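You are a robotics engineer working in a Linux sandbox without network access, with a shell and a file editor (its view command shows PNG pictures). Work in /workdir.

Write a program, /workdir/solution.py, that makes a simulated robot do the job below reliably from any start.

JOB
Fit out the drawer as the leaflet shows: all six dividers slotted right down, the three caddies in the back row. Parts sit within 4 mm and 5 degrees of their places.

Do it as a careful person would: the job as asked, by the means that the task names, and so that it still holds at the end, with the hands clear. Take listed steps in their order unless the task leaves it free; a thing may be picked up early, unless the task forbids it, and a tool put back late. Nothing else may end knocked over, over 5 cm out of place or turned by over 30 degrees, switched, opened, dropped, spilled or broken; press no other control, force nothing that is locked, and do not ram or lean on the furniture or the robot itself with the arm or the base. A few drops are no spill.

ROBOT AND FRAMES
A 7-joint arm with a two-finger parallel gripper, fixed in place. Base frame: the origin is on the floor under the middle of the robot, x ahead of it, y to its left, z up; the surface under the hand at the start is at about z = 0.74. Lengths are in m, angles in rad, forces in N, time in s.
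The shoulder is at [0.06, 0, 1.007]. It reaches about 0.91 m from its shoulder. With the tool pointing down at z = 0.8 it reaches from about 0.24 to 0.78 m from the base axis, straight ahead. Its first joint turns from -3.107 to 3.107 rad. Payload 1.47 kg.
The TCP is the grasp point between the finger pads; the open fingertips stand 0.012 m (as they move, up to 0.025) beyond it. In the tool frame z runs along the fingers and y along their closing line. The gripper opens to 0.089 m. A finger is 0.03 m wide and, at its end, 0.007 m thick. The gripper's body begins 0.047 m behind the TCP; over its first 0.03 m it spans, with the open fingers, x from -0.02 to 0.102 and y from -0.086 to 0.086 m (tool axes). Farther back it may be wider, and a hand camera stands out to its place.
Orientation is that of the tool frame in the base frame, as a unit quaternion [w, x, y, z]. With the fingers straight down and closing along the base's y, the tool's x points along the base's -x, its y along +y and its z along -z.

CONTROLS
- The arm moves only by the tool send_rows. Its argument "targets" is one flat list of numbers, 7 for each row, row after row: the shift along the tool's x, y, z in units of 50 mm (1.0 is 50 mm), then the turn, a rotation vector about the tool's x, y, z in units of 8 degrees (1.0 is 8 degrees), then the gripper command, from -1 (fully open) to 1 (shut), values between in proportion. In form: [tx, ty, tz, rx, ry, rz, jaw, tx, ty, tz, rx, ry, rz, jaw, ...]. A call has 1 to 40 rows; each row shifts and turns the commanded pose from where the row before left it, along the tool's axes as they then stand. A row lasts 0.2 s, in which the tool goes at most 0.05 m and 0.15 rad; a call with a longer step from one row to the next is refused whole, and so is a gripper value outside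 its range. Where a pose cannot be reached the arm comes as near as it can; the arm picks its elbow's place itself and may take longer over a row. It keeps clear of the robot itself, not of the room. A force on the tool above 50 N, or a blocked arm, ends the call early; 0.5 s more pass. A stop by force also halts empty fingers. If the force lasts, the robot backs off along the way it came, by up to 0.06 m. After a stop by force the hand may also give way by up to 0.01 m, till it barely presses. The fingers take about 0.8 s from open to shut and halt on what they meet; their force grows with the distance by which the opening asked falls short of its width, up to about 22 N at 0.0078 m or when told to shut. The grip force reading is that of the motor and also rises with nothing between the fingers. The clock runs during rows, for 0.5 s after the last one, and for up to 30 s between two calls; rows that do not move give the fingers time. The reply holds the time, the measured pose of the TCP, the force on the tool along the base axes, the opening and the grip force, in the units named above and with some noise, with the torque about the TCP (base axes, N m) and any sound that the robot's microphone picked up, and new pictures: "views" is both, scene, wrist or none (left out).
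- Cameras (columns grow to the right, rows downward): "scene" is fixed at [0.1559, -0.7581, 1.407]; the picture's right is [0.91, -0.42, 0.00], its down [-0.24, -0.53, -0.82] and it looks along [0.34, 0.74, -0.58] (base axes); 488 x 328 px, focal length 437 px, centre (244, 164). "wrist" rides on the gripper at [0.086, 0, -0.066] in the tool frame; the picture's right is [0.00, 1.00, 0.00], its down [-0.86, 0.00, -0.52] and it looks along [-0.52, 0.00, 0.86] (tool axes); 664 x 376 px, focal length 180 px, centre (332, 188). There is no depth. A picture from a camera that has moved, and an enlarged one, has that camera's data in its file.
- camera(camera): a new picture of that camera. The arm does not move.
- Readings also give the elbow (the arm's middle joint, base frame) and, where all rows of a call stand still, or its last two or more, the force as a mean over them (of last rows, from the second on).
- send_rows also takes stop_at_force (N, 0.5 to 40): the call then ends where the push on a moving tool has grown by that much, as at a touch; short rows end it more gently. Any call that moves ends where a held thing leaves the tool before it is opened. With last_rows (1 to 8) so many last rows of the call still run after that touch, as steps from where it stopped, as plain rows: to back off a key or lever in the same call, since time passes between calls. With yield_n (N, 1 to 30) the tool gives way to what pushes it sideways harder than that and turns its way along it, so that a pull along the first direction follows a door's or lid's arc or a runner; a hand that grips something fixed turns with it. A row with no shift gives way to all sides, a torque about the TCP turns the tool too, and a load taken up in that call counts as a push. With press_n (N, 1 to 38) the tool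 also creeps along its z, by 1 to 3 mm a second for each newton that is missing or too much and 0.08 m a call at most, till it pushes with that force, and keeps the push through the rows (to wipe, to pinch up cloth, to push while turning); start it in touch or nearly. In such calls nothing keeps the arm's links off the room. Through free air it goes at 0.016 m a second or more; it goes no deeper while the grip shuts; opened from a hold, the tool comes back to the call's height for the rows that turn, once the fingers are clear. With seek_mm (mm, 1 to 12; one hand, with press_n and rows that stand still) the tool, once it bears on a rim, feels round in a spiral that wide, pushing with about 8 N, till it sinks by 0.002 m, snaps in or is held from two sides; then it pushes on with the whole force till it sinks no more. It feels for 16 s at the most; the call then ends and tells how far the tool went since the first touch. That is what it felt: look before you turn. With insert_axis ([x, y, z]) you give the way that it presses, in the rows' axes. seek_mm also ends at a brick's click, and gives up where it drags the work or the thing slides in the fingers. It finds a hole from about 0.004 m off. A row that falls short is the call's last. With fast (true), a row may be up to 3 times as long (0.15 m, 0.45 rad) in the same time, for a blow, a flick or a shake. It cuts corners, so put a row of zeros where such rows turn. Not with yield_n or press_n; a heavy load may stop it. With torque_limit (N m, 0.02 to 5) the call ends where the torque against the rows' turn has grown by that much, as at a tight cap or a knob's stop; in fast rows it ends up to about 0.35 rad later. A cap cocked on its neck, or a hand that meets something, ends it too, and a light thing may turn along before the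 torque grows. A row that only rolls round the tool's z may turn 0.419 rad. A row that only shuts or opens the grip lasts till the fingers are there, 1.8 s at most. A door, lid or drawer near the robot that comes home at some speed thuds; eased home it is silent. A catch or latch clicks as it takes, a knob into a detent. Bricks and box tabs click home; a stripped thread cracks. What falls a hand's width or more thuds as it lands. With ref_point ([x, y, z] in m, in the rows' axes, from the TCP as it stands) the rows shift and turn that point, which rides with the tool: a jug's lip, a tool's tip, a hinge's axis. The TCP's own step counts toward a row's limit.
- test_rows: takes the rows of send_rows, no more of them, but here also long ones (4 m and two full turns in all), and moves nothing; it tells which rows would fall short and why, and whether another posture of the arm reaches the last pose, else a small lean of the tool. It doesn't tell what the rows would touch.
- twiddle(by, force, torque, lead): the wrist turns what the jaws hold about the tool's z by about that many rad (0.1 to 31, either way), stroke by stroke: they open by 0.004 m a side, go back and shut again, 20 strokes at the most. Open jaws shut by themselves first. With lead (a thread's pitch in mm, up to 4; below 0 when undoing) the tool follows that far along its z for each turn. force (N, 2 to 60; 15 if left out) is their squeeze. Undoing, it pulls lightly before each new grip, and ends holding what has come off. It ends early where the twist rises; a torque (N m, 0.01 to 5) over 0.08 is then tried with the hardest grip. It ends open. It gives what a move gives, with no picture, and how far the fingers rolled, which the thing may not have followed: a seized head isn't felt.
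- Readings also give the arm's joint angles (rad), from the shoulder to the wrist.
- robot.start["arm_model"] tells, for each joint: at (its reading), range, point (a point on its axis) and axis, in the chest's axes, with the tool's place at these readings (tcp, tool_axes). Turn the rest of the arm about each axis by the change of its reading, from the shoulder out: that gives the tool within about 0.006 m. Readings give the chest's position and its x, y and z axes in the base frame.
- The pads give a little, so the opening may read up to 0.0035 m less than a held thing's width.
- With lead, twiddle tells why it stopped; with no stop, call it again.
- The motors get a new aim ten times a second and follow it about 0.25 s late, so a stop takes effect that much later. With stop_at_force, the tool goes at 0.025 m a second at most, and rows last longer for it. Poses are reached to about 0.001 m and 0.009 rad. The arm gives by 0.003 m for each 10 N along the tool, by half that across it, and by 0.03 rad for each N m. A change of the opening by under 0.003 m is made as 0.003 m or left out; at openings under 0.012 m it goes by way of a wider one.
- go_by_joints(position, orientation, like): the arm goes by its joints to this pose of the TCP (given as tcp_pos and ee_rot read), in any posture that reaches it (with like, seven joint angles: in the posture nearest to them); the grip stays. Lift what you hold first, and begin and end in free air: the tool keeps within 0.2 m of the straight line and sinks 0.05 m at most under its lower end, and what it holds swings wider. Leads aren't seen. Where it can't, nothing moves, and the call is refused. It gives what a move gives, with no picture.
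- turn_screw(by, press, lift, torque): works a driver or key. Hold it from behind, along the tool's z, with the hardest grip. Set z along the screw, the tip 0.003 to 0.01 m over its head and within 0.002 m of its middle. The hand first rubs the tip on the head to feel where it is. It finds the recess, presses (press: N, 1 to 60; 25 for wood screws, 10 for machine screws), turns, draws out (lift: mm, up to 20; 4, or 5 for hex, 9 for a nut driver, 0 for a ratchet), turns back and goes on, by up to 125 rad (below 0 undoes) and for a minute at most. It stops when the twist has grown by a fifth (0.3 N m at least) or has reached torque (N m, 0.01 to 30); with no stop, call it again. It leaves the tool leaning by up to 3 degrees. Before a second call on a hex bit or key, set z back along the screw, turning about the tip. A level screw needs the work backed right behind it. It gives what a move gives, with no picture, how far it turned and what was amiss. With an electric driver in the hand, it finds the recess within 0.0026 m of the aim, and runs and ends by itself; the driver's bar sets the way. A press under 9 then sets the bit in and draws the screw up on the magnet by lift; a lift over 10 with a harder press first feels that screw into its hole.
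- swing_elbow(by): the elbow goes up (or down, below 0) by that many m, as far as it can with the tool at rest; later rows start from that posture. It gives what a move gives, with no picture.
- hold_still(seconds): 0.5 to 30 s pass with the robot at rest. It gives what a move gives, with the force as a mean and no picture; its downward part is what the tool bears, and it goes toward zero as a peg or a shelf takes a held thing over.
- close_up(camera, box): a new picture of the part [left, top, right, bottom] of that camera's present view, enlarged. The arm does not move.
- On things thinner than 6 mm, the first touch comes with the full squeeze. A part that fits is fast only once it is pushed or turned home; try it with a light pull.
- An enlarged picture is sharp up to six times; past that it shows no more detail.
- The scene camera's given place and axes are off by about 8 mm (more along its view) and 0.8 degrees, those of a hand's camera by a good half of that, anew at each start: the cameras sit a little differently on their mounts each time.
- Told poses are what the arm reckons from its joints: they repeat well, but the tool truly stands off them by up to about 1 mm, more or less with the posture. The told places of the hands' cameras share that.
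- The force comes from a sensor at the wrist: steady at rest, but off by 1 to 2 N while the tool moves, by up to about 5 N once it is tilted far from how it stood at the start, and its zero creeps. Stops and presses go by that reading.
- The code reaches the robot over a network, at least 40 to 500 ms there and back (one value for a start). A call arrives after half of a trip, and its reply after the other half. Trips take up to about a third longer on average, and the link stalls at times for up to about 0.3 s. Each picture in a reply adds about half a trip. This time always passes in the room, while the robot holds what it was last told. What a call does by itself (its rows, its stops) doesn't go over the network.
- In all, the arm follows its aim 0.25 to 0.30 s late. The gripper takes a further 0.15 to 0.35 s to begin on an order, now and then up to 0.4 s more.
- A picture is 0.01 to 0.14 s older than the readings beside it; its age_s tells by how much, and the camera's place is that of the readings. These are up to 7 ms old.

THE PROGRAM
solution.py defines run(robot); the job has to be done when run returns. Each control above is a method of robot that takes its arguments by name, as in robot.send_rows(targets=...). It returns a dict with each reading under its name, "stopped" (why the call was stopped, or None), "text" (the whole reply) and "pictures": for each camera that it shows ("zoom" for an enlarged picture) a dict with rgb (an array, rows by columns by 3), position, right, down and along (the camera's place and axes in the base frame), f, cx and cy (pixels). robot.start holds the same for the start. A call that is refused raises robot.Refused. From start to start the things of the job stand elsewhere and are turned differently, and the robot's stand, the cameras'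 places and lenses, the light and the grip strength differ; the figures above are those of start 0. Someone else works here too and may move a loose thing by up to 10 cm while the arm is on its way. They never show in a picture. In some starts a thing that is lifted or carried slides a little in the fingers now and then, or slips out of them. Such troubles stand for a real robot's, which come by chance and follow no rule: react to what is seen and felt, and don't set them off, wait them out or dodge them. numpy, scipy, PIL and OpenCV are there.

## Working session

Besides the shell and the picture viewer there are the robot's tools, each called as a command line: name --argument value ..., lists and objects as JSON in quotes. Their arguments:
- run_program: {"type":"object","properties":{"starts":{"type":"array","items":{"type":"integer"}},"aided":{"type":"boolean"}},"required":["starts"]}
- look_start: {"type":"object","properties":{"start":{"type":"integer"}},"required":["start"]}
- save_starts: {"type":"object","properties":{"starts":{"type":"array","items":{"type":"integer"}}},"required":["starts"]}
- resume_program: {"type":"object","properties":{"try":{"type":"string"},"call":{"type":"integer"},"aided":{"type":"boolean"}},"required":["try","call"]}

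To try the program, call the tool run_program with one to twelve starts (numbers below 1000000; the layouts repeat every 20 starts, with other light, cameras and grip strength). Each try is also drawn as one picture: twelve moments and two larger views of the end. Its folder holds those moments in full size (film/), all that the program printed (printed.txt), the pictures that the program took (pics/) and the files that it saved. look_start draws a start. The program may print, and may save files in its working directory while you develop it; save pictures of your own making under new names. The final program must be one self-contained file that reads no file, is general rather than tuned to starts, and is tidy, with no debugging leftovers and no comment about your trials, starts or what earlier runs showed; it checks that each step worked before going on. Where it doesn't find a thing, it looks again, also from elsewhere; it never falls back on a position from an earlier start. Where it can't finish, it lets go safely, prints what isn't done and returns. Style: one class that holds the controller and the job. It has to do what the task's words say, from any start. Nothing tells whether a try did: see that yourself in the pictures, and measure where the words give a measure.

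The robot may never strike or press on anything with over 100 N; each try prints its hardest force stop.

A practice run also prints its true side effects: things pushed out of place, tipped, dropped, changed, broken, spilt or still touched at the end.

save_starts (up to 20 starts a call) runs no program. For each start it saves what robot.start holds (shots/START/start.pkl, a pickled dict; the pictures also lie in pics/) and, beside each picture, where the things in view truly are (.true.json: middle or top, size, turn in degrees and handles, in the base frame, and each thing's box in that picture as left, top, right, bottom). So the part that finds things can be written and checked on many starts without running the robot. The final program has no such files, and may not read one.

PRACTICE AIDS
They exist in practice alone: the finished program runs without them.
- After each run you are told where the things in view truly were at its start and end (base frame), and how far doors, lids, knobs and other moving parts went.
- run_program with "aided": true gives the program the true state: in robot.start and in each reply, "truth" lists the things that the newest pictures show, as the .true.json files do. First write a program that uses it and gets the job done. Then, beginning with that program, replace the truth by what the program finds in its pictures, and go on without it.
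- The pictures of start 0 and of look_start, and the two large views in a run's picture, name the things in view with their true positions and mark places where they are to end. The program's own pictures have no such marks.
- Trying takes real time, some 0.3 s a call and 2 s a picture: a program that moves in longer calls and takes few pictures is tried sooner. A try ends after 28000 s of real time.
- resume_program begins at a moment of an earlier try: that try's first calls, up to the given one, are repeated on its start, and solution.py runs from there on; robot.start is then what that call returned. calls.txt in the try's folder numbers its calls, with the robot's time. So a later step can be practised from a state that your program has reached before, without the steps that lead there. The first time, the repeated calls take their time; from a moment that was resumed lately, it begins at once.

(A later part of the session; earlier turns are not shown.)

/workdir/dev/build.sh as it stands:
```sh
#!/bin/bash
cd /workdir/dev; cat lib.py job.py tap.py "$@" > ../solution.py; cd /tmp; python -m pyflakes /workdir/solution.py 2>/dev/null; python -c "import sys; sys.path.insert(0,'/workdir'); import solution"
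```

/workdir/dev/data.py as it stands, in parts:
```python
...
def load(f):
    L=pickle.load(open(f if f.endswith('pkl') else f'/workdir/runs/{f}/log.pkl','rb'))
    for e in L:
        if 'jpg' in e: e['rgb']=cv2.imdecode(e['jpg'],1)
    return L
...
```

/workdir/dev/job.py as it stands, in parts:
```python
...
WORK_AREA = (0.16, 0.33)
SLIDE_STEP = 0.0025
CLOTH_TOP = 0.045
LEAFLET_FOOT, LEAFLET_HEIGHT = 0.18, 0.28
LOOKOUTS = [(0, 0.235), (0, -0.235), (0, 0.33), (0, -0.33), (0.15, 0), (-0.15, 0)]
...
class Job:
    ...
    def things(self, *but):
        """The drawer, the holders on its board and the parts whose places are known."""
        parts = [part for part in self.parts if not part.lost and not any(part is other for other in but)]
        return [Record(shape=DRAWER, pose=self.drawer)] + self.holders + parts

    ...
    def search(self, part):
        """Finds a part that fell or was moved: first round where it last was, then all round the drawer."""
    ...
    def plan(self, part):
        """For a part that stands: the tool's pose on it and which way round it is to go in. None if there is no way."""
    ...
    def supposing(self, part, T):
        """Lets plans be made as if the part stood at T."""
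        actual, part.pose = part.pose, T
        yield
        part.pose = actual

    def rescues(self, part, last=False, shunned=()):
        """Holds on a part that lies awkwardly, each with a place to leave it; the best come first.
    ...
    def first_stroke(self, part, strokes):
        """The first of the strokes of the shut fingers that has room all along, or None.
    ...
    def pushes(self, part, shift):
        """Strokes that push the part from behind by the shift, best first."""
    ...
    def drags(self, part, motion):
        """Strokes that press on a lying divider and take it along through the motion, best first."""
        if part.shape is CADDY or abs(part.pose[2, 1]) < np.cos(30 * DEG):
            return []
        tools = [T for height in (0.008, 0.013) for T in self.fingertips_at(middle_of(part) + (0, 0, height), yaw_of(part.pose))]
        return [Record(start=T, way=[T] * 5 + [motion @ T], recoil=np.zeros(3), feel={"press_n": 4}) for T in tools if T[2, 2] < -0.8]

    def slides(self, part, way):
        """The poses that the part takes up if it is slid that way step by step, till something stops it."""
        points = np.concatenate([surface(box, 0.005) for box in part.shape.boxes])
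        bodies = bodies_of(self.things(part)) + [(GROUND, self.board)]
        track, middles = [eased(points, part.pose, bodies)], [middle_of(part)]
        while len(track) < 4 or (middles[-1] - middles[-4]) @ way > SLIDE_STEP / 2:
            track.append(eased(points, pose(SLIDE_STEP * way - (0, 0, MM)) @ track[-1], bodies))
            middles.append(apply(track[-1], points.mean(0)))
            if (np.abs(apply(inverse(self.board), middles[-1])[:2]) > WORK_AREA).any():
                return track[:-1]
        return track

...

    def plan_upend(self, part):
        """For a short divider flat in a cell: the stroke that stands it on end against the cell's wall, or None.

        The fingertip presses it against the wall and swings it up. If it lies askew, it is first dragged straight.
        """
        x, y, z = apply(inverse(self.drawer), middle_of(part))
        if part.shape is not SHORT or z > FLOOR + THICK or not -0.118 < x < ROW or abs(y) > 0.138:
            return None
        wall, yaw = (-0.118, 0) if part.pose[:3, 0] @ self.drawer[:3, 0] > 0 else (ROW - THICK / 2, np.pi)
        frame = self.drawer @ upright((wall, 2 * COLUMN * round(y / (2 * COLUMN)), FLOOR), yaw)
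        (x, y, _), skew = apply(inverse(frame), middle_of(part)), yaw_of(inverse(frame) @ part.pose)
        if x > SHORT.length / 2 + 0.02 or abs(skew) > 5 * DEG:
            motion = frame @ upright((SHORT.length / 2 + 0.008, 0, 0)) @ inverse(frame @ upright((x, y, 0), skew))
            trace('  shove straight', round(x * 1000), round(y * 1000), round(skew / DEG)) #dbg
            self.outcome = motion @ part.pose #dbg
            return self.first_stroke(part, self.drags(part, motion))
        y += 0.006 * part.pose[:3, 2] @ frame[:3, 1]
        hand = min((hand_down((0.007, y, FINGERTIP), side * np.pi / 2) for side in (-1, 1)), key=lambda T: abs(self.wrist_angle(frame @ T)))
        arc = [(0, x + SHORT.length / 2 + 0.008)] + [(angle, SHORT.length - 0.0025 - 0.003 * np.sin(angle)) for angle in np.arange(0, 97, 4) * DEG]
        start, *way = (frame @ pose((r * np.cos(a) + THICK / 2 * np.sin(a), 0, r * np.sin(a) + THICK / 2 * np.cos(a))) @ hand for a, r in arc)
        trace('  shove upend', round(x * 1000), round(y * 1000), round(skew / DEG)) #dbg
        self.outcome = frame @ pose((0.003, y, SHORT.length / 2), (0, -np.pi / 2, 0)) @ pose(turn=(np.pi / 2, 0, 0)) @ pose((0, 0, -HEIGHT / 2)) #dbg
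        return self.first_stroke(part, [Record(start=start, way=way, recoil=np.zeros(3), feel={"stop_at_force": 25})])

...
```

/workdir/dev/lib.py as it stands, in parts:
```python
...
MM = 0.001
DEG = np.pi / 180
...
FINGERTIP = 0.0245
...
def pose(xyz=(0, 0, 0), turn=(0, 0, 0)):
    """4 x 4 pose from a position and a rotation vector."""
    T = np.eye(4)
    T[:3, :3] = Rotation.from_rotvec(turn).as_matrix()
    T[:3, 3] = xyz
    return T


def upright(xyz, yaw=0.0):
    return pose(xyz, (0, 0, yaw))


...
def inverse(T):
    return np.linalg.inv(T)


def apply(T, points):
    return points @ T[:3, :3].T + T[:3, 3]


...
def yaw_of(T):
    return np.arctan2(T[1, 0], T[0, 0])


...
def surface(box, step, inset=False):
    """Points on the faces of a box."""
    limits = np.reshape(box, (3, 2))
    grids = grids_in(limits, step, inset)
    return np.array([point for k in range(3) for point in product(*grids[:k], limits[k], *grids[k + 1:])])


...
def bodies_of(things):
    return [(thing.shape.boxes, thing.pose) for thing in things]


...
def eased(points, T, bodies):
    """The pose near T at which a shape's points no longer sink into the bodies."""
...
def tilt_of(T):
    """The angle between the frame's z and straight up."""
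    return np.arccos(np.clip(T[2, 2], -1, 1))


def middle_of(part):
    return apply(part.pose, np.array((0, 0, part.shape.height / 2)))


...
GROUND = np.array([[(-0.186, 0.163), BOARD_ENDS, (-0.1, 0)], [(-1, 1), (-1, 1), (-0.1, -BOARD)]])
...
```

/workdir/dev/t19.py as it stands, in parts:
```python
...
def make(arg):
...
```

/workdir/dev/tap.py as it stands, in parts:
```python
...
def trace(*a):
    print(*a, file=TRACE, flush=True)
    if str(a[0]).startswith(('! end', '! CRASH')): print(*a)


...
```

```bash
cd /workdir/dev; export OMP_NUM_THREADS=1 OPENBLAS_NUM_THREADS=1; (timeout 280 python t35.py 047_start1 047_start7 > /tmp/a1.txt 2>&1 &) ; timeout 280 python t35.py 047_start10 2>&1 | cut -c1-700; sleep 20; cat /tmp/a1.txt | cut -c1-700; ls ../runs/047_start1 ../runs/047_start1/film
```

```text
long divider mid [-8. 91. 40.] x [-0.96  0.09  0.26] z [-0.09 -1.    0.03] r 0.62
[((6, 'drawe'), 590), ((6, 'drawe self'), 284), ((56, 'drawe long '), 229), ((6, 'long '), 213), ((6, 'far floor drawe'), 186), ((6, 'drawe long '), 185), ((6, 'far drawe'), 166), ((56, 'far drawe long '), 156), ((6, 'drawe long  self'), 144), ((6, 'far floor drawe long '), 134), ((56, 'drawe'), 113), ((6, 'floor drawe self'), 93), ((6, 'far drawe self'), 93), ((56, 'far floor drawe long '), 88), ((6, 'floor drawe long  self'), 85), ((6, 'floor drawe long '), 84)]
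0 []
  way 0 8 - push 397 False drag True
  way 1 11 -- push 352 False drag True
  way 2 7 Y push 166 False drag True
  way 3 8 - push 382 False drag True
short divider mid [ 108. -179.    5.] x [ 1.    0.01 -0.01] z [-0.01  1.    0.05] r 0.74
[((6, 'far floor '), 260), ((6, 'floor drawe full- long '), 155), ((6, 'floor drawe holde'), 115), ((56, 'floor drawe full- holde'), 97), ((6, 'far floor drawe'), 78), ((56, 'far floor drawe'), 74), ((6, 'far floor holde'), 72), ((6, 'floor drawe full- long  self'), 63), ((6, 'floor drawe full- long  middl'), 60), ((6, 'far floor drawe self'), 60), ((56, 'far floor drawe holde'), 58), ((6, 'floor holde'), 56), ((6, 'floor drawe full-'), 51), ((6, 'far floor drawe long '), 51), ((6, 'far floor self'), 50), ((6, 'floor drawe holde self'), 41)]
0 []
  way 0 20 --- push 109 False drag True
  way 1 5 - push 228 False drag False
  way 2 6 - push 159 False drag True
  way 3 7 - push 104 False drag True
short divider mid [ 107. -179.    3.] x [ 1.   -0.01 -0.01] z [0.01 1.   0.01] r 0.80
[((6, 'far floor '), 387), ((6, 'far floor holde'), 206), ((6, 'floor drawe full- long '), 111), ((6, 'floor drawe holde'), 107), ((6, 'far floor drawe'), 100), ((56, 'floor drawe full- holde'), 95), ((6, 'far floor self'), 84), ((56, 'far floor drawe'), 80), ((6, 'far floor holde self'), 78), ((6, 'far floor drawe long '), 67), ((56, 'far floor drawe holde'), 64), ((6, 'far floor drawe self'), 63), ((6, 'far floor drawe full- long '), 60), ((6, 'floor drawe full- long  self'), 52), ((6, 'floor caddy drawe full- long  middl'), 44), ((6, 'floor holde'), 43)]
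0 []
  way 0 21 ---- push 62 False drag False
  way 1 5 - push 123 False drag False
  way 2 5 - push 98 False drag False
  way 3 6 - push 25 False drag False
../runs/047_start1:
calls.txt
film
film.png
log.pkl
pics
printed.txt
solution.py
trace.txt

../runs/047_start1/film:
00_0s.png
01_35s.png
02_85s.png
03_157s.png
04_233s.png
05_339s.png
06_486s.png
07_677s.png
08_910s.png
09_1122s.png
10_1343s.png
11_1538s.png
```

```bash
cd /workdir; cat dev/pics.py; python dev/pics.py 047_start1 -2: ; python dev/pics.py 047_start1 198:200; ls runs/047_start1/pics | tail -4
```

```text
"""pics.py run sel... : tile pictures by index (negative from end) or by call range a:b"""
from data import *
ims=[]
for arg in sys.argv[1:]:
    if not (arg[0].isdigit() and '_' in arg):
        if ':' in arg:
            a,b=map(int,arg.split(':')); es=[e for e in L if a<=e['call']<=b]
        else: es=[L[int(arg)]]
        for e in es:
            im=cv2.imdecode(e['jpg'],1).copy(); cv2.putText(im,'%s c%d %s'%(run[-7:],e['call'],e['tag'][-28:]),(4,14),0,0.45,(255,255,0),1); ims.append(im)
    else:
        run=arg; L=pickle.load(open(f'/workdir/runs/{arg}/log.pkl','rb'))
save('a',tile(ims,3 if len(ims)!=4 else 2))
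810_zoom.json
810_zoom.png
812_zoom.json
812_zoom.pngTraceback (most recent call last):
  File "/workdir/dev/pics.py", line 7, in <module>
    a,b=map(int,arg.split(':')); es=[e for e in L if a<=e['call']<=b]
    ^^^
ValueError: invalid literal for int() with base 10: ''
Traceback (most recent call last):
  File "/workdir/dev/pics.py", line 13, in <module>
    save('a',tile(ims,3 if len(ims)!=4 else 2))
             ~~~~^^^^^^^^^^^^^^^^^^^^^^^^^^^^^
  File "/workdir/dev/show.py", line 5, in tile
    h=max(i.shape[0] for i in ims); w=max(i.shape[1] for i in ims)
ValueError: max() iterable argument is empty
```

View /workdir/v/a.png

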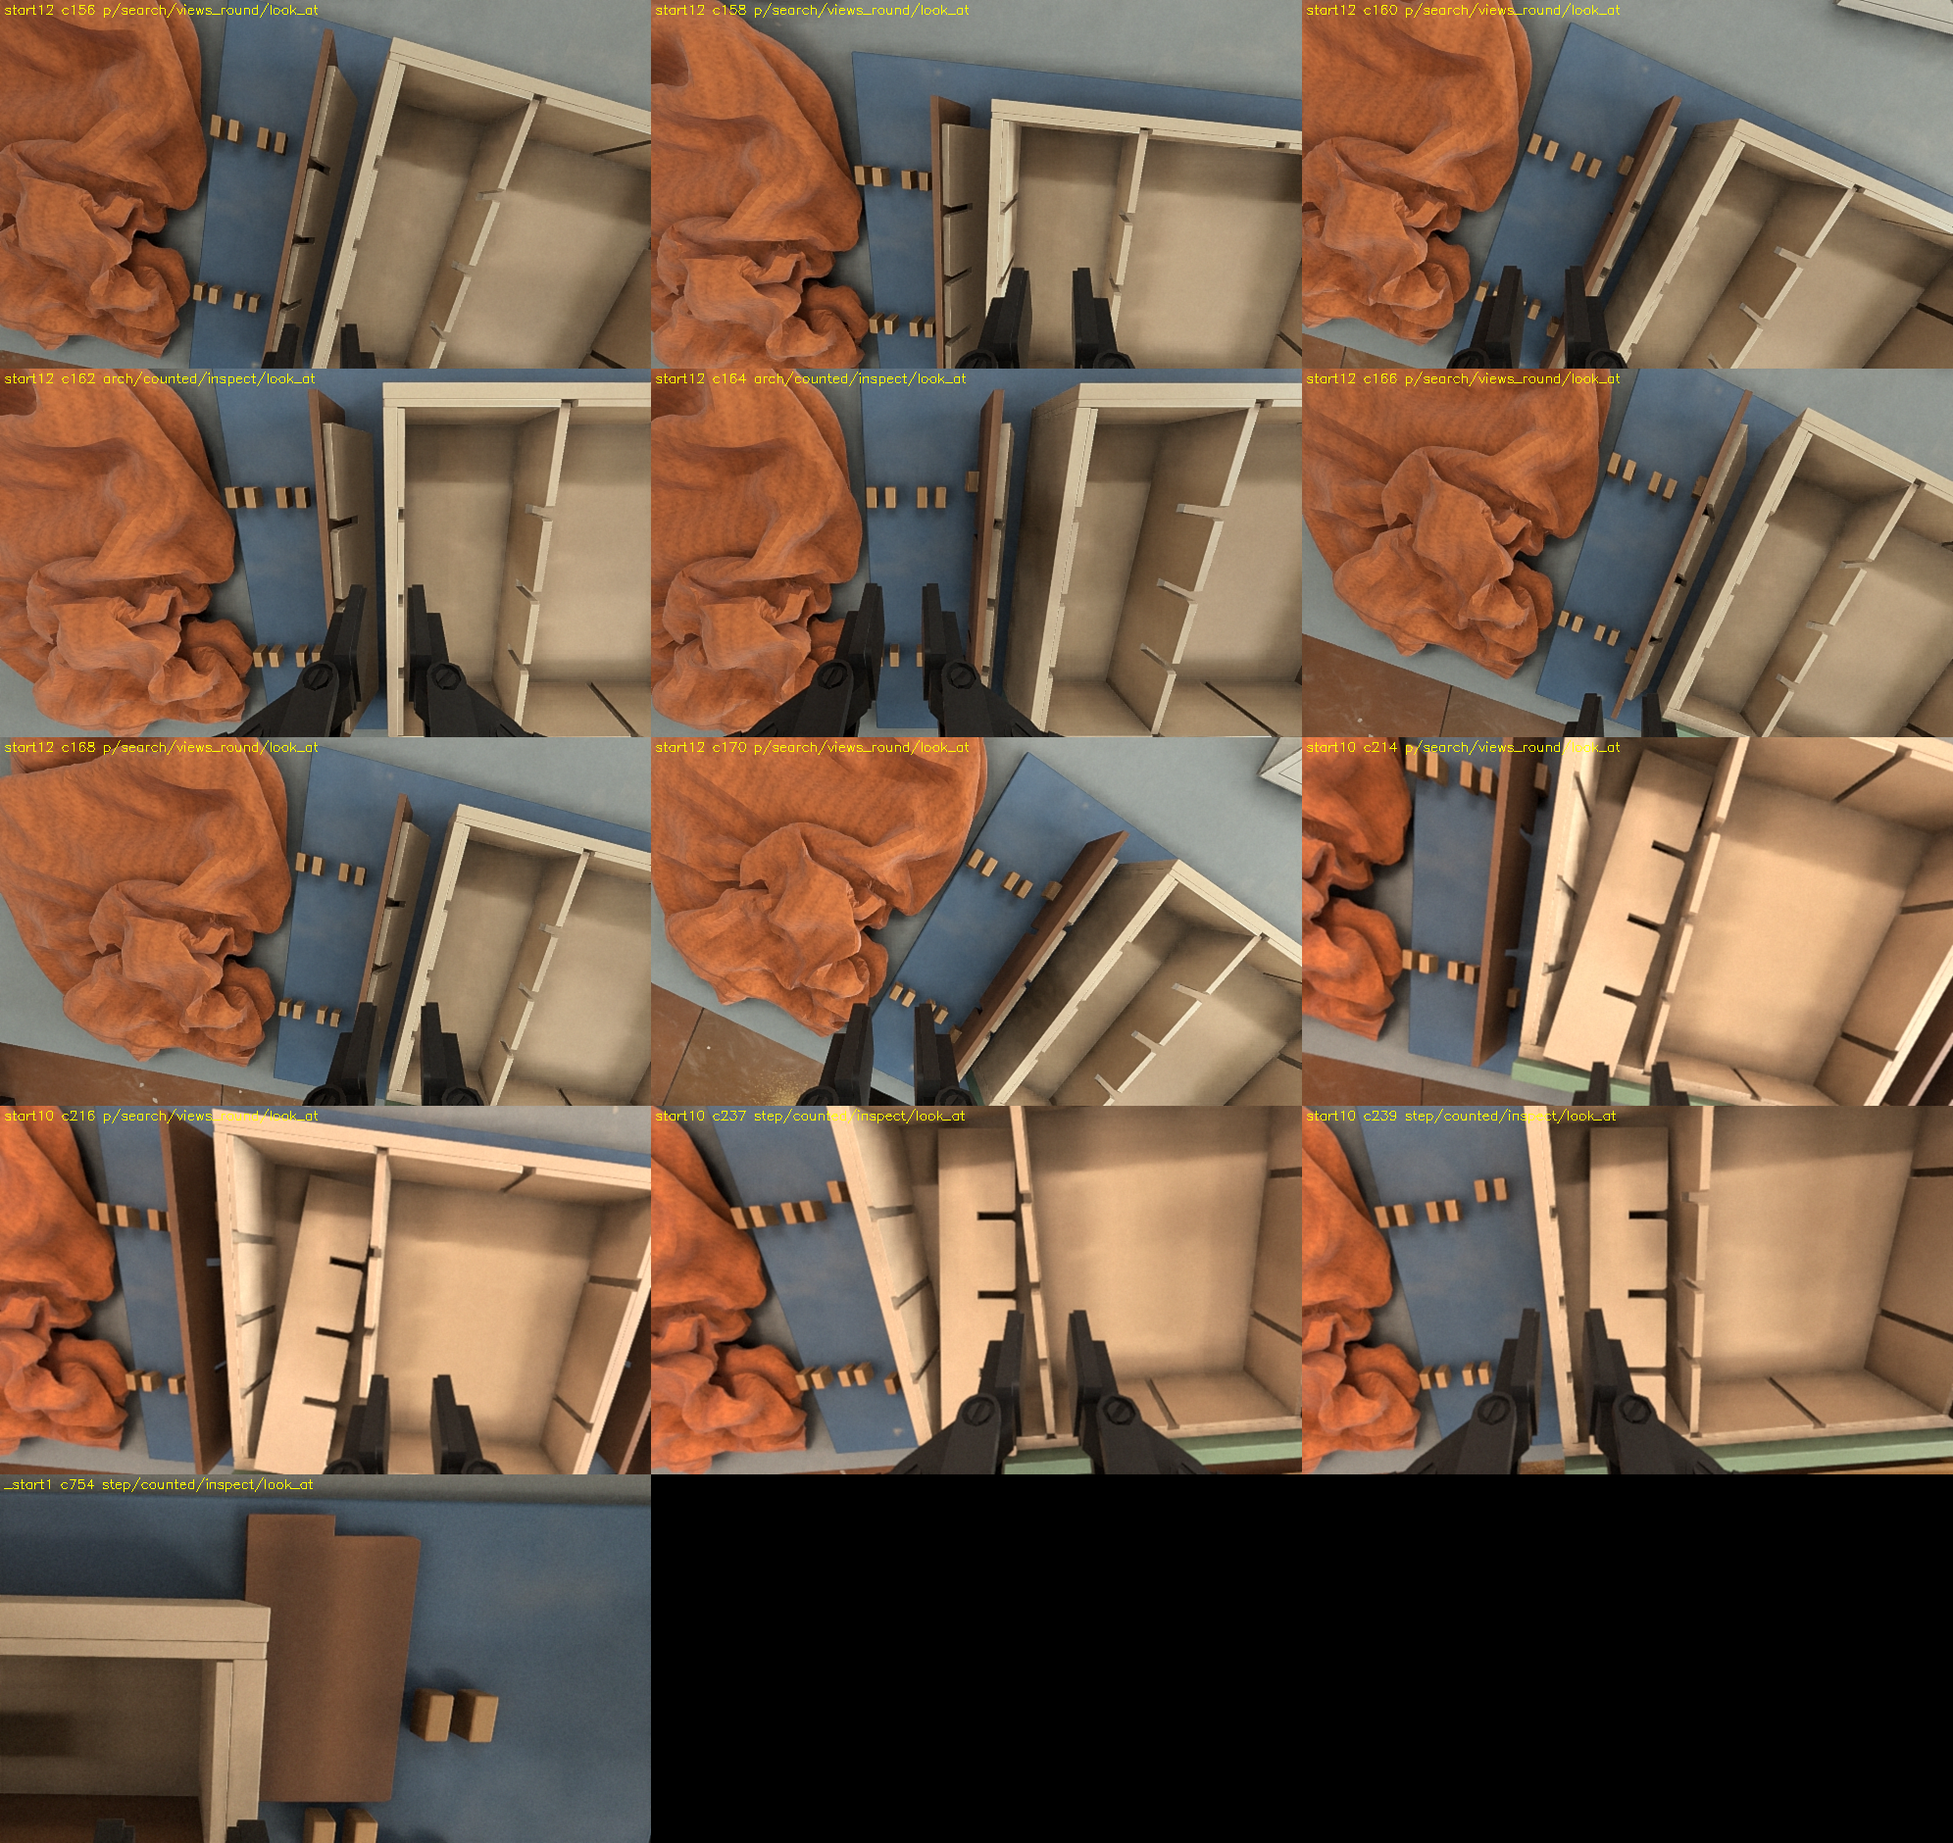

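```bash
cd /workdir; for r in 047_start1 047_start7; do tail -22 runs/$r/trace.txt | grep -v -e joints -e drawer -e test_rows | cut -c1-200; echo; done; grep -v -e joints -e drawer -e test_rows runs/047_start10/trace.txt | tail -24 | cut -c1-200; cat dev/t22.py
```

```text
    lift 0.0547 -1.0
    lift 0.0547 0.7
    lift 0.0547 0.6
   stop 729 1477.4 MAIN/do_step/put_down/move stopped in row 8: the force on the tool changed by as much a []
    set down [ 0.03 -1.23 15.61] 0.0547 [0.0, -0.4, 2.7]
  inspect [ -0.11  -0.51  -0.06 -19.86   3.56  12.09] 0.83 136 at [ 108.55 -207.32    3.27] tilt 87
  home? [156.61 217.93  59.61]
  rescue cost -19 rest tilt 0 [ 24.62 227.23   0.33] w 6 open 0.014 tilts [0, 0] tcp [ 0.   0.  68.5] z [ 0.  0. -1.]
    shut 0.006 [0.0, 0.3, 1.6]
    lift 0.006 0.9
    lift 0.006 0.7
    lift 0.006 0.7
   stop 748 1521.2 MAIN/do_step/put_down/move stopped in row 12: the force on the tool changed by as much  []
    set down [-0.32 -1.05 -0.97] 0.006 [0.1, -0.2, 2.2]
  inspect [-0.19 -0.03 -0.02 -0.58  0.6   0.23] 0.78 130 at [ 108.59 -207.32    3.3 ] tilt 87
  home? [156.59 217.96  59.63]
! end: calls 755 pics 200 time 1537.7 cpu 363

  home? [142.93 138.41  23.61]
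  rescue cost -2 rest tilt 0 [ 0. 47. 62.] w 55 open 0.063 tilts [15, 15] tcp [  0.   -32.79  33.33] z [ 0.    0.26 -0.97]
    shut 0.0554 [0.9, -1.1, 1.0]
    lift 0.0554 1.1
    lift 0.0554 0.8
    lift 0.0554 0.9
   stop 680 1660.0 MAIN/do_step/put_down/move stopped in row 12: the force on the tool changed by as much  []
    set down [-0.12 -0.56 -0.26] 0.0554 [-1.0, 0.1, 0.5]
  inspect [ 0.2  -0.25  0.67  2.4  -1.16 -3.29] 0.92 175 at [  33.68 -190.97   11.52] tilt 46
  home? [142.73 138.42  23.72]
  shove stop_at_force [90.   -0.   -0.04] tip [ -42.71 -179.28   21.13] y [-0. -1.  0.] lean 0 to [ 120.52 -191.71    1.36] 45
    stroke [0.2, -0.1, 0.4] [-0.13  0.4   0.84]
  search ['0.90 202 0.63', '0.90 202 0.63', '0.90 199 0.63', '0.90 202 0.63', '0.90 199 0.63']
  inspect [-0.13  0.29 -0.1  16.51  1.34 12.59] 0.89 155 at [ 106.87 -206.9     3.1 ] tilt 89
  home? [156.89 217.02  61.54]
! end: calls 705 pics 204 time 1749.1 cpu 461

    stroke [-0.4, -0.2, 2.6] [ 0.26  1.   -5.71]
  search ['0.72 237 1.21', '0.72 237 1.21', '0.72 237 1.21', '0.71 234 1.21', '0.71 234 1.21']
  inspect [-0.41 -0.28  0.2   3.12 -0.3  -2.34] 0.82 247 at [ -2.97 118.97  39.32] tilt 88
  home? [ 13.39 180.42  67.41]
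  shove press_n [-10.     0.     0.01] tip [-5.47 91.11 48.21] y [ 1.  -0.1 -0. ] lean 0 to [-10.52 119.1   40.21] 90
    stroke [2.8, 2.8, 4.8] [ 2.59  0.02 -2.7 ]
  search ['0.70 221 1.15', '0.69 220 1.15', '0.69 220 1.15', '0.69 218 1.15', '0.69 218 1.15']
  inspect [ 0.07  0.45 -0.02 -1.64 -0.69 -1.98] 0.77 232 at [ -7.59 118.81  39.83] tilt 88
  home? [ 18.07 180.12  68.43]
  shove press_n [10.   -0.   -0.01] tip [-10.04  90.95  48.73] y [ 1.  -0.1 -0. ] lean 0 to [ -0.25 118.92  39.01] 90
    stroke [0.2, 0.3, 0.8] [-0.26  0.5  -6.34]
  search ['0.69 206 1.17', '0.68 205 1.16', '0.68 203 1.16', '0.68 203 1.16', '0.68 199 1.15']
  inspect [ 0.25  0.56 -0.15  7.49  1.27  0.36] 0.83 250 at [ -5.4  118.74  39.59] tilt 88
  home? [ 15.7  179.66  68.09]
  rescue cost -7 rest tilt 0 [  20. -144.   66.] w 6 open 0.014 tilts [1, 0] tcp [ 0.   0.  46.5] z [ 0.  0. -1.]
    shut 0.0061 [0.1, 0.4, 0.3]
    lift 0.0061 0.8
    lift 0.0061 0.9
    lift 0.0061 0.8
   stop 233 738.9 MAIN/do_step/put_down/move stopped in row 12: the force on the tool changed by as much  []
    set down [ 0.26 -0.36 -0.64] 0.0061 [-0.3, 0.3, 0.8]
  inspect [ 0.06 -0.01 -0.24  5.63  0.51  0.35] 0.84 254 at [ -5.36 118.96  39.71] tilt 88
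  home? [ 15.56 179.87  68.19]
! end: calls 240 pics 75 time 759.3 cpu 292
"""t22.py [ids | k=N | fails]: offline planner coverage on simulated drops"""
import sys, time, numpy as np, os, pickle, json, glob
sys.path.insert(0,'/workdir'); sys.path.insert(0,'/workdir/dev')
import data, sim
os.chdir('/tmp')
import solution as S
VERB=[False]
S.trace=lambda *a: VERB[0] and print('     ',*a)
DR=[]
for n in range(20):
    t=[x for f in sorted(glob.glob(f'/workdir/shots/{n}/pics/*.true.json')) for x in next(v for v in json.load(open(f)).values() if isinstance(v,list) and (not v or isinstance(v[0],dict)))]
    DR.append(data.true_drawer(t))
D=pickle.load(open('/workdir/dev/simdrops.pkl','rb'))
def make(i):
    d=D[i]; k=d['k']; j=S.Job.__new__(S.Job); j.drawer=j.board=DR[i%20]; j.shoulder=np.array([.06,0,1.007]); j.held=None; j.holders=[]; j.parts=[]
    for n,((sh,place),(_,st)) in enumerate(zip(S.STEPS,sim.KIT)):
        j.parts.append(S.Record(shape=sh,pose=j.drawer@(place if n<k else d['pose'] if n==k else st),lost=False,stand=j.drawer@st,place=place,done=n<k,tried=[], strokes=[],presses=0))
        if sh is not S.CADDY: j.holders.append(S.Record(shape=S.holder_shape(sh),pose=j.drawer@st))
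    j.aim=j.tool=S.raised(j.drawer@S.hand_down((0,0,0),0),.25); j.reachable=lambda *g: True
    return j,j.parts[k]
def describe(j,part):
    L=S.inverse(j.drawer)@part.pose
    return '%s mid %s x %s z %s r %.2f'%(part.shape.name[:5],np.round(S.apply(S.inverse(j.drawer),S.middle_of(part))*1000),np.round(L[:3,0],2),np.round(L[:3,2],2),np.hypot(*part.pose[:2,3]))
def solve(i):
    j,part=make(i); desc=describe(j,part); seq=''; t=time.time(); worst=0
    if VERB[0]: print(i,desc)
    for n in range(8):
        t1=time.time()
        if j.is_slotted(part) or j.plan(part): seq+='.'; break
        if r:=j.plan_rescue(part): part.pose=r[2].settled; seq+='R' if j.cost<1000 else 'r'
        elif r:=j.plan_upend(part) or j.plan_shove(part): part.pose=j.outcome; seq+='D' if 'press_n' in r.feel else 'S' if len(r.way)==1 else 'U'
        elif hasattr(j,'plan_room') and (r:=j.plan_room(part)): r[0].pose=r[2].settled; seq+='M'
        else: seq+='X'; break
        worst=max(worst,time.time()-t1)
    return i,seq,desc,max(worst,time.time()-t1)
if __name__=='__main__':
    from multiprocessing import Pool
    import collections
    a=sys.argv[1:]
    if a and a[0].isdigit():
        VERB[0]=True
        for i in a: print(solve(int(i))[1::2])
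        sys.exit()
    old=pickle.load(open('/tmp/t22.pkl','rb')) if a else {}
    ids=[i for i in range(len(D)) if not a or (a[0]=='fails' and old[i][0][-1]!='.') or (a[0]=='odd' and old[i][0].strip('R.')) or (a[0].startswith('k=') and str(D[i]['k']) in a[0][2:])]
    with Pool(2) as p: res=p.map(solve,ids,1)
    for i,*r in res: old[i]=r
    pickle.dump(old,open('/tmp/t22.pkl','wb'))
    for k in range(9): print(k,dict(collections.Counter(old[i][0] for i in old if D[i]['k']==k).most_common()))
    print('fail',sum(v[0][-1]!='.' for v in old.values()),'of',len(old),'worst time %.0f'%max(v[2] for v in old.values()))
```

```bash
cd /workdir; cat dev/strokes.py; for p in 043 044 045 046 047; do python dev/strokes.py $p 2>/dev/null | cut -c1-190; done | head -70; cat dev/drop4.py
```

```text
import re,sys,glob,numpy as np
num=lambda s:np.array([float(v) for v in s.split()])
for f in sorted(glob.glob('/workdir/runs/%s*/trace.txt'%sys.argv[1])):
    at=None; pend=None; name=''
    for l in open(f):
        if l.startswith(' DROP'): name=l.split()[1][:4]+l.split()[-1]
        m=re.search(r'inspect .* ([01]\.\d\d) \d+ at \[(.*?)\] tilt (\d+)',l)
        if m and float(m[1])>=0.65:
            new=num(m[2])
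            if pend is not None: print(f[14:25],name,pend,'from',at.round().astype(int),tilt,'moved',(new-at).round().astype(int)); pend=None
            at=new; tilt=m[3]
        m=re.search(r'shove (\w+) \[(.*?)\].*lean (\d+)',l)
        if m: pend='%s %s l%s'%(m[1][:4],num(m[2]).round().astype(int)[:2],m[3])
046_start12 long39 stop [24  0] l0 from [ -5 168   0] 17 moved [30 -4  0]
046_start12 long126 stop [36  0] l0 from [ -7 163   0] 0 moved [52 -1  0]
046_start12 midd320 stop [51  0] l0 from [  18 -192   12] 45 moved [21  0  0]
046_start12 midd320 stop [24  0] l0 from [  40 -192   12] 45 moved [0 0 0]
046_start12 midd320 stop [24  0] l15 from [  39 -192   12] 45 moved [0 0 0]
046_start12 midd320 stop [24  0] l30 from [  40 -192   12] 45 moved [0 0 0]
046_start12 midd320 stop [24  0] l30 from [  40 -192   12] 45 moved [0 0 0]
046_start12 midd320 stop [24  0] l45 from [  40 -192   12] 46 moved [0 0 0]
046_start12 midd320 stop [24  0] l30 from [  40 -192   12] 46 moved [0 0 0]
046_start12 midd320 stop [24  0] l30 from [  40 -192   12] 46 moved [0 0 0]
046_start18 long39 stop [36  0] l0 from [ -6 151   0] 6 moved [44  5  0]
046_start18 long144 stop [36  0] l0 from [ -7 154   0] 0 moved [44  0  0]
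046_start18 full230 pres [ 0 24] l0 from [ -8 155  17] 90 moved [1 5 0]
046_start18 full230 pres [-11  11] l0 from [ -7 160  17] 90 moved [1 0 0]
046_start18 full230 pres [-11  11] l0 from [ -6 160  17] 91 moved [0 0 0]
046_start18 full230 pres [-11  11] l30 from [ -7 160  17] 90 moved [0 0 0]
046_start18 full230 pres [ 0 15] l0 from [ -7 160  17] 90 moved [0 0 0]
046_start18 full230 pres [ 0 15] l30 from [ -7 160  17] 90 moved [1 0 0]
046_start18 full230 pres [-11  11] l30 from [ -6 160  17] 90 moved [1 0 0]
046_start18 full230 pres [-11  11] l30 from [ -5 160  17] 90 moved [-4  6 19]
046_start18 midd453 pres [51  0] l0 from [  12 -158   17] 90 moved [20  0  0]
046_start18 midd453 pres [24  0] l0 from [  32 -158   17] 90 moved [ 4  0 -1]
046_start18 midd453 pres [36  0] l30 from [  36 -158   16] 87 moved [9 0 1]
046_start18 midd453 pres [15  0] l0 from [  45 -159   17] 90 moved [0 0 0]
046_start18 midd453 pres [15  0] l30 from [  44 -159   17] 90 moved [0 0 0]
046_start18 midd453 pres [15  0] l30 from [  44 -159   17] 90 moved [0 0 0]
046_start18 midd453 pres [15  0] l30 from [  44 -159   17] 90 moved [0 0 0]
046_start18 midd453 pres [15  0] l30 from [  44 -159   17] 90 moved [0 0 0]
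046_start18 midd453 pres [15  0] l30 from [  44 -159   17] 90 moved [0 0 0]
046_start18 midd453 stop [15  0] l0 from [  44 -159   17] 90 moved [30  1 -5]
046_start18 midd453 pres [9 0] l0 from [  74 -158   12] 82 moved [ 7  0 -1]
046_start18 midd713 pres [69  0] l0 from [  -7 -156   16] 89 moved [49 -1  1]
046_start18 midd713 pres [15  0] l0 from [  42 -157   17] 90 moved [ 2  1 -2]
046_start18 midd713 pres [15  0] l0 from [  44 -157   15] 86 moved [ 0 -1  2]
046_start18 midd713 pres [15  0] l30 from [  44 -157   17] 90 moved [ 0  0 -1]
046_start18 midd713 pres [15  0] l30 from [  44 -157   16] 87 moved [1 0 1]
046_start18 midd713 pres [15  0] l30 from [  45 -157   17] 90 moved [14  1 -1]
046_start18 midd713 pres [24  0] l30 from [  59 -156   16] 90 moved [21  3 -3]
046_start18 shor961 pres [69  0] l0 from [  40 -151   17] 89 moved [36 -1 -4]
046_start18 shor961 pres [24  0] l0 from [  90 -154   11] 90 moved [ 4 -1  0]
046_start18 shor961 pres [24  0] l0 from [  94 -155   11] 90 moved [1 0 0]
046_start18 shor961 pres [24  0] l30 from [  95 -155   11] 90 moved [0 1 0]
046_start18 shor961 pres [24  0] l30 from [  95 -154   10] 89 moved [0 0 0]
046_start18 shor961 stop [24  0] l45 from [  95 -154   10] 89 moved [ 9  2 -6]
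046_start18 shor961 pres [6 6] l0 from [ 104 -153    4] 91 moved [ 0  0 -2]
046_start18 shor961 pres [6 6] l0 from [ 104 -153    3] 89 moved [0 0 5]
046_start18 shor961 pres [ 6 -6] l0 from [ 104 -152    8] 90 moved [ 0 -1 -4]
046_start18 shor961 pres [ 6 -6] l0 from [ 104 -153    4] 91 moved [ 0  0 -2]
046_start18 shor961 pres [6 6] l30 from [ 104 -152    4] 91 moved [0 0 0]
046_start18 shor961 pres [6 6] l30 from [ 104 -152    4] 91 moved [0 0 0]
046_start18 shor961 pres [ 6 -6] l30 from [ 104 -153    4] 91 moved [0 0 0]
046_start18 shor961 pres [ 6 -6] l30 from [ 104 -152    4] 91 moved [0 0 0]
046_start5/ long39 pres [ 0 -9] l0 from [ -9 191  17] 90 moved [ 1 -2  0]
046_start5/ long39 pres [51  0] l0 from [ -8 189  17] 91 moved [8 1 1]
046_start5/ long39 pres [ 0 -9] l0 from [  0 190  18] 91 moved [ 0 -1  0]
046_start5/ long39 pres [ 0 -9] l30 from [  0 190  18] 91 moved [0 0 0]
046_start5/ long39 pres [ 0 -9] l30 from [  0 190  18] 90 moved [0 0 0]
046_start5/ long39 pres [ 0 -9] l30 from [  0 189  18] 91 moved [0 0 0]
046_start5/ long39 pres [ 0 -9] l30 from [  0 190  18] 91 moved [0 0 0]
046_start5/ long39 pres [ 0 -9] l30 from [  1 189  17] 90 moved [0 0 1]
046_start5/ long39 pres [ 0 -9] l30 from [  0 189  18] 91 moved [ 0  0 -1]
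046_start5/ long39 pres [36  0] l0 from [  0 189  17] 90 moved [0 0 0]
046_start5/ long39 pres [36  0] l30 from [  0 190  17] 90 moved [0 0 0]
046_start5/ long39 pres [36  0] l30 from [  1 189  18] 90 moved [0 0 1]
046_start5/ long39 pres [36  0] l30 from [  0 190  18] 91 moved [0 0 0]
046_start5/ long39 pres [36  0] l30 from [  0 190  18] 91 moved [0 0 0]
046_start5/ long39 pres [36  0] l30 from [  0 190  18] 91 moved [0 0 0]
046_start5/ long39 pres [-6 -6] l0 from [  0 190  17] 90 moved [-1 -1  0]
046_start5/ long39 pres [51  0] l30 from [  0 189  18] 91 moved [1 0 0]
046_start5/ long39 stop [36  0] l45 from [  0 190  18] 91 moved [18  0 -1]


def MAIN(job):
    """Practice only: lets go of parts on purpose, several times each, to exercise the recovery."""
    global ATTEMPTS
    ATTEMPTS = 70
    rng = np.random.default_rng(int(job.robot.start['pictures']['scene']['rgb'].sum()) + SEED)
    plain, count, inspect0, since = job.insert, {}, job.inspect, [0]

    def counted(part):
        since[0] += 1
        if since[0] > 30: raise LookupError('too many attempts')
        return inspect0(part)
    job.inspect = counted

    def insert(goal):
        part = job.held.part
        k = count[id(part)] = count.get(id(part), 0) + 1
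        since[0] = 0
        if k > DROPS[part.shape.name[:4]]:
            return plain(goal)
        part.tried.clear(); part.strokes.clear()
        end = job.drawer @ goal @ pose((0, 0, CARRY - FLOOR)) @ inverse(job.held.pose)
        if k > 1:
            backs = [raised(part.stand @ t @ inverse(job.held.pose), CARRY) for t in (np.eye(4), HALF_TURN)]
            job.travel(min(backs, key=lambda T: abs(job.wrist_angle(T)) + 100 * max(job.stretch(T) - REACH, 0)))
        poses = job.path([job.aim, end])
        u = rng.random()
        n = 0 if u < 0.15 else min(int(rng.integers(1, 4)), len(poses) - 1) if u < 0.9 else int(rng.integers(0, len(poses)))
        poses = (poses + [end, end])[:n + 3]
        jaw = float(1 - 2 * 0.012 / FULL_OPENING)
        rows = [np.r_[untwist(inverse(a) @ b) / ([0.05] * 3 + [8 * DEG] * 3), jaw if i >= n - 1 else 1.0] for i, (a, b) in enumerate(zip(poses, poses[1:]))]
        job.take(job.robot.send_rows(targets=np.ravel(rows).tolist(), views="none")); job.aim = job.tool.copy()
        job.grip(0)
        trace(' DROP', part.shape.name[:6], job.robot.calls)
        raise RuntimeError('dropped')
    job.insert = insert
    job.run()


DROPS = dict(long=1, full=1, midd=2, shor=2, cadd=0)
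SEED = 1
```

```bash
cd /workdir/dev; cp job.py job_v6.py; cp lib.py lib_v6.py; for r in 046_start12 046_start18 047_start12 047_start7 047_start1 046_start5; do echo $r; python - <<EOF
import pickle,re
L=pickle.load(open('/workdir/runs/$r/log.pkl','rb'))
calls=[e['call'] for e in L if 'inspect' in e['tag']][1::2]
n=0; out=[]
for l in open('/workdir/runs/$r/trace.txt'):
    m=re.search(r'inspect .* ([01]\.\d\d) \d+ at \[(.*?)\] tilt (\d+)',l)
    if m: last=(calls[n] if n<len(calls) else -1,[round(float(v)) for v in m[2].split()],m[3]); n+=1
    if l.startswith(' DROP'): name=l.split()[1][:4]; first=True
    if l.startswith('  shove') and first: out.append((name,)+last); first=False
print(out)
EOF
done
```

```text
046_start12
[('long', 50, [-5, 168, 0], '17'), ('long', 137, [-7, 163, 0], '0'), ('midd', 331, [18, -192, 12], '45')]
046_start18
[('long', 50, [-6, 151, 0], '6'), ('long', 155, [-7, 154, 0], '0'), ('full', 241, [-8, 155, 17], '90'), ('midd', 464, [12, -158, 17], '90'), ('midd', 724, [-7, -156, 16], '89'), ('shor', 1020, [40, -151, 17], '89')]
047_start12
[('long', 60, [-4, 171, 0], '0'), ('long', 147, [-11, 164, 0], '22')]
047_start7
[('long', 50, [-9, 162, 0], '0'), ('long', 138, [-9, 169, 1], '17'), ('full', 241, [10, 215, 17], '90'), ('midd', 410, [-6, -162, 0], '8'), ('shor', 497, [-53, -55, 9], '90'), ('shor', 564, [-81, -191, 12], '43'), ('shor', 687, [34, -191, 12], '46')]
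047_start1
[('midd', 375, [-11, -165, 1], '8'), ('shor', 498, [-102, -191, 17], '90'), ('shor', 684, [36, -193, 12], '48')]
046_start5
[('long', 98, [-9, 191, 17], '90'), ('long', 508, [-9, 206, 0], '0'), ('midd', 665, [-10, -161, 17], '90')]
```

```bash
cd /workdir/dev; python - <<'EOF'
import re
s=open('job.py').read()
old=s[s.index('    def slides(self, part, way):'):s.index('    def plan_upend(self, part):')]
new='''    def slides(self, part, step):
        """The poses that the part takes up if it is slid by one such step after another, till something stops it."""
        points = np.concatenate([surface(box, 0.005) for box in part.shape.boxes])
        bodies = bodies_of(self.things(part)) + [(GROUND, self.board)]
        track, middles = [eased(points, part.pose, bodies)], [middle_of(part)]
        while len(track) < 4 or (middles[-1] - middles[-4]) @ step > step @ step / 2:
            track.append(eased(points, pose(step + SAG) @ track[-1], bodies))
            middles.append(apply(track[-1], points.mean(0)))
            if (np.abs(apply(inverse(self.board), middles[-1])[:2]) > WORK_AREA).any():
                return track[:-1]
        return track

    def fallen(self, part, T):
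        """Where the part comes to rest from T if no friction holds it."""
        with self.supposing(part, T):
            return self.slides(part, SAG)[-1]

    def is_free(self, part, T):
        """Whether the fingers could get at the part if it were at T."""
        with self.supposing(part, T):
            return bool(self.plan(part) or next(self.rescues(part), None))

    def plan_shove(self, part):
        """For a part that the fingers can't get round: a short push, or else a drag, to where they can, or None."""
        ways = [upright((0, 0, 0), yaw_of(self.board) + k * np.pi / 4)[:3, 0] for k in (0, 4, 2, 6, 1, 3, 5, 7)]
        tracks = [self.slides(part, SLIDE_STEP * way) for way in ways[:8 if self.drags(part, np.eye(4)) else 4]]

        @lru_cache(None)
        def helps(k, steps):
            return self.is_free(part, tracks[k][steps])

        options = product((4, 8, 14, 20, 28, 36, 46, 56, 68, 82), (True, False), enumerate(tracks))
        for steps, by_push, (k, track) in sorted(options, key=lambda option: option[0] - 40 * option[1]):
            if steps < len(track) and (k < 4 or not by_push) and helps(k, steps):
                shift = steps * SLIDE_STEP * ways[k]
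                if stroke := self.first_stroke(part, self.pushes(part, shift) if by_push else self.drags(part, pose(shift))):
                    trace('  shove', *stroke.feel, self.board[:3, :3].T @ shift * 1000, 'tip', apply(inverse(self.drawer) @ stroke.start, np.array((0, 0, FINGERTIP))) * 1000, 'y', self.board[:3, :3].T @ stroke.start[:3, 1], 'lean', round(180 - tilt_of(stroke.start) / DEG), 'to', apply(inverse(self.drawer), track[steps][:3, 3]) * 1000, round(tilt_of(track[steps]) / DEG)) #dbg
                    self.outcome = track[steps] #dbg
                    return stroke
        return None

'''
s=s.replace(old,new).replace('SLIDE_STEP = 0.0025\n','SLIDE_STEP = 0.0025\nSAG = np.array([0, 0, -MM])\n')
open('job.py','w').write(s)
EOF
./build.sh
cat > t36.py <<'EOF'
"""settling prediction and drawer shift on logged states"""
from t19 import *
np.set_printoptions(precision=2,suppress=True,linewidth=170)
S.trace=lambda *a: None
def d(j,T): return '%s %d'%(np.round(S.apply(S.inverse(j.board),T[:3,3])*1000),S.tilt_of(T)/S.DEG)
for a in sys.argv[1:]:
    j,part=make(a); t=time.time(); out=f'{a} {part.shape.name[:5]} {d(j,part.pose)} | fallen {d(j,j.fallen(part,part.pose))} {time.time()-t:.1f}s'
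    if r:=j.plan_shove(part):
        F=j.fallen(part,j.outcome); out+=f'\n    {list(r.feel)[0][:4]} -> {d(j,j.outcome)} fallen {d(j,F)} {j.is_free(part,F)}'
    y=S.apply(S.inverse(j.board),S.middle_of(part))[1]; M=j.board@S.pose((0,-np.sign(y)*0.022,0))@S.inverse(j.board)
    j.drawer=M@j.drawer
    for p in j.parts:
        if p.done: p.pose=M@p.pose
    F=j.fallen(part,part.pose); out+=f'\n    shifted: as is {j.is_free(part,part.pose)} fallen {d(j,F)} {j.is_free(part,F)}'
    print(out,flush=True)
EOF
export OMP_NUM_THREADS=1 OPENBLAS_NUM_THREADS=1
(timeout 550 python t36.py 046_start12:50 046_start12:137 046_start12:331 046_start18:50 046_start18:155 046_start18:241 046_start18:464 046_start18:724 046_start18:1020 046_start5:98 046_start5:665 > /tmp/a1.txt 2>&1 &) ; timeout 550 python t36.py 047_start12:60 047_start12:147 047_start7:50 047_start7:138 047_start7:410 047_start7:564 047_start7:687 047_start1:375 047_start1:498 047_start1:684 047_start1 047_start7 2>&1; wait; sleep 5; cat /tmp/a1.txt
```

```text
047_start12:60 long  [ -5. 171.  -1.] 0 | fallen [ -5. 171.   0.] 0 0.0s
    stop -> [ 30. 171.  -0.] 0 fallen [ 30. 171.  -0.] 0 True
    shifted: as is False fallen [ -5. 171.   0.] 0 False
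047_start12:147 long  [-11. 164.   1.] 21 | fallen [-11. 153.   2.] 36 0.1s
    stop -> [ 25. 153.   2.] 36 fallen [ 25. 153.   2.] 36 True
    shifted: as is False fallen [-11. 149.   2.] 41 False
047_start7:50 long  [ -9. 163.   0.] 0 | fallen [ -9. 163.   0.] 0 0.1s
    stop -> [ 42. 163.   0.] 0 fallen [ 42. 163.   0.] 0 True
    shifted: as is True fallen [ -9. 163.   0.] 0 True
047_start7:138 long  [ -9. 170.   1.] 16 | fallen [ -9. 162.   0.] 1 0.1s
    stop -> [-44. 161.   0.] 0 fallen [-44. 161.   0.] 0 True
    shifted: as is True fallen [ -9. 162.   0.] 1 True
047_start7:410 middl [  -5. -163.   -0.] 7 | fallen [  -6. -159.    0.] 0 0.1s
    stop -> [  64. -159.   -0.] 0 fallen [  64. -159.   -0.] 0 True
    shifted: as is True fallen [  -6. -159.    0.] 0 True
047_start7:564 short [ -81. -192.   12.] 42 | fallen [ -83. -192.    8.] 41 0.1s
    stop -> [-119. -192.    6.] 42 fallen [-120. -214.    3.] 89 False
    shifted: as is True fallen [ -83. -192.    8.] 41 True
047_start7:687 short [  34. -192.   11.] 45 | fallen [  31. -192.    7.] 43 0.1s
    shifted: as is False fallen [  31. -192.   10.] 60 False
047_start1:375 middl [ -11. -165.    1.] 7 | fallen [ -11. -161.    0.] 0 0.1s
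    stop -> [  59. -162.   -0.] 0 fallen [  59. -162.   -0.] 0 True
    shifted: as is True fallen [ -11. -162.    0.] 0 True
047_start1:498 short [-102. -192.   18.] 90 | fallen [-102. -193.   18.] 90 0.0s
    stop -> [-151. -191.   17.] 89 fallen [-154. -194.   12.] 90 True
    shifted: as is False fallen [-102. -193.   18.] 90 False
047_start1:684 short [  36. -193.   12.] 47 | fallen [  35. -194.   11.] 48 0.1s
    stop -> [ 121. -193.    2.] 46 fallen [ 121. -206.    3.] 89 False
    shifted: as is True fallen [  34. -192.   11.] 59 False
047_start1 short [ 109. -207.    3.] 87 | fallen [ 109. -208.    3.] 89 0.1s
    shifted: as is False fallen [ 109. -208.    3.] 89 False
047_start7 short [ 107. -208.    3.] 89 | fallen [ 107. -208.    3.] 89 0.1s
    shifted: as is False fallen [ 107. -208.    3.] 89 False
046_start12:50 long  [ -5. 168.   0.] 16 | fallen [ -5. 172.   0.] 2 0.1s
    stop -> [ 30. 172.   0.] 0 fallen [ 30. 172.   0.] 0 True
    shifted: as is False fallen [ -5. 172.   0.] 2 False
046_start12:137 long  [ -7. 163.  -0.] 0 | fallen [ -7. 163.   0.] 0 0.1s
    stop -> [ 28. 163.  -0.] 0 fallen [ 28. 163.  -0.] 0 True
    shifted: as is True fallen [ -7. 163.   0.] 0 True
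046_start12:331 middl [  22. -192.   13.] 44 | fallen [  22. -192.   10.] 44 0.1s
    stop -> [  70. -192.   10.] 44 fallen [  70. -192.   10.] 44 True
    shifted: as is True fallen [  22. -192.   11.] 48 True
046_start18:50 long  [ -6. 152.   0.] 6 | fallen [ -6. 154.   0.] 0 0.1s
    stop -> [ 29. 154.  -0.] 0 fallen [ 29. 154.  -0.] 0 True
    shifted: as is True fallen [ -6. 155.   0.] 0 True
046_start18:155 long  [ -7. 155.  -0.] 0 | fallen [ -7. 155.   0.] 0 0.1s
    stop -> [ 28. 155.  -0.] 0 fallen [ 28. 155.  -0.] 0 True
    shifted: as is True fallen [ -7. 155.   0.] 0 True
046_start18:241 full- [ -8. 155.  17.] 89 | fallen [ -9. 156.  17.] 89 0.1s
    stop -> [ 26. 155.  17.] 89 fallen [ 25. 156.  17.] 89 True
    shifted: as is True fallen [ -9. 156.  17.] 89 True
046_start18:464 middl [  12. -158.   16.] 90 | fallen [  12. -158.   17.] 89 0.0s
    stop -> [  63. -158.   17.] 89 fallen [  64. -158.   17.] 90 True
    shifted: as is True fallen [  12. -158.   17.] 89 True
046_start18:724 middl [  -7. -157.   16.] 88 | fallen [  -7. -158.   17.] 89 0.0s
    stop -> [  63. -158.   17.] 89 fallen [  64. -158.   17.] 90 True
    shifted: as is True fallen [  -7. -158.   17.] 89 True
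046_start18:1020 short [  40. -152.   17.] 89 | fallen [  40. -150.   17.] 89 0.0s
    stop -> [ 111. -150.    9.] 90 fallen [ 111. -150.    3.] 89 True
    shifted: as is False fallen [  40. -149.   17.] 89 False
```

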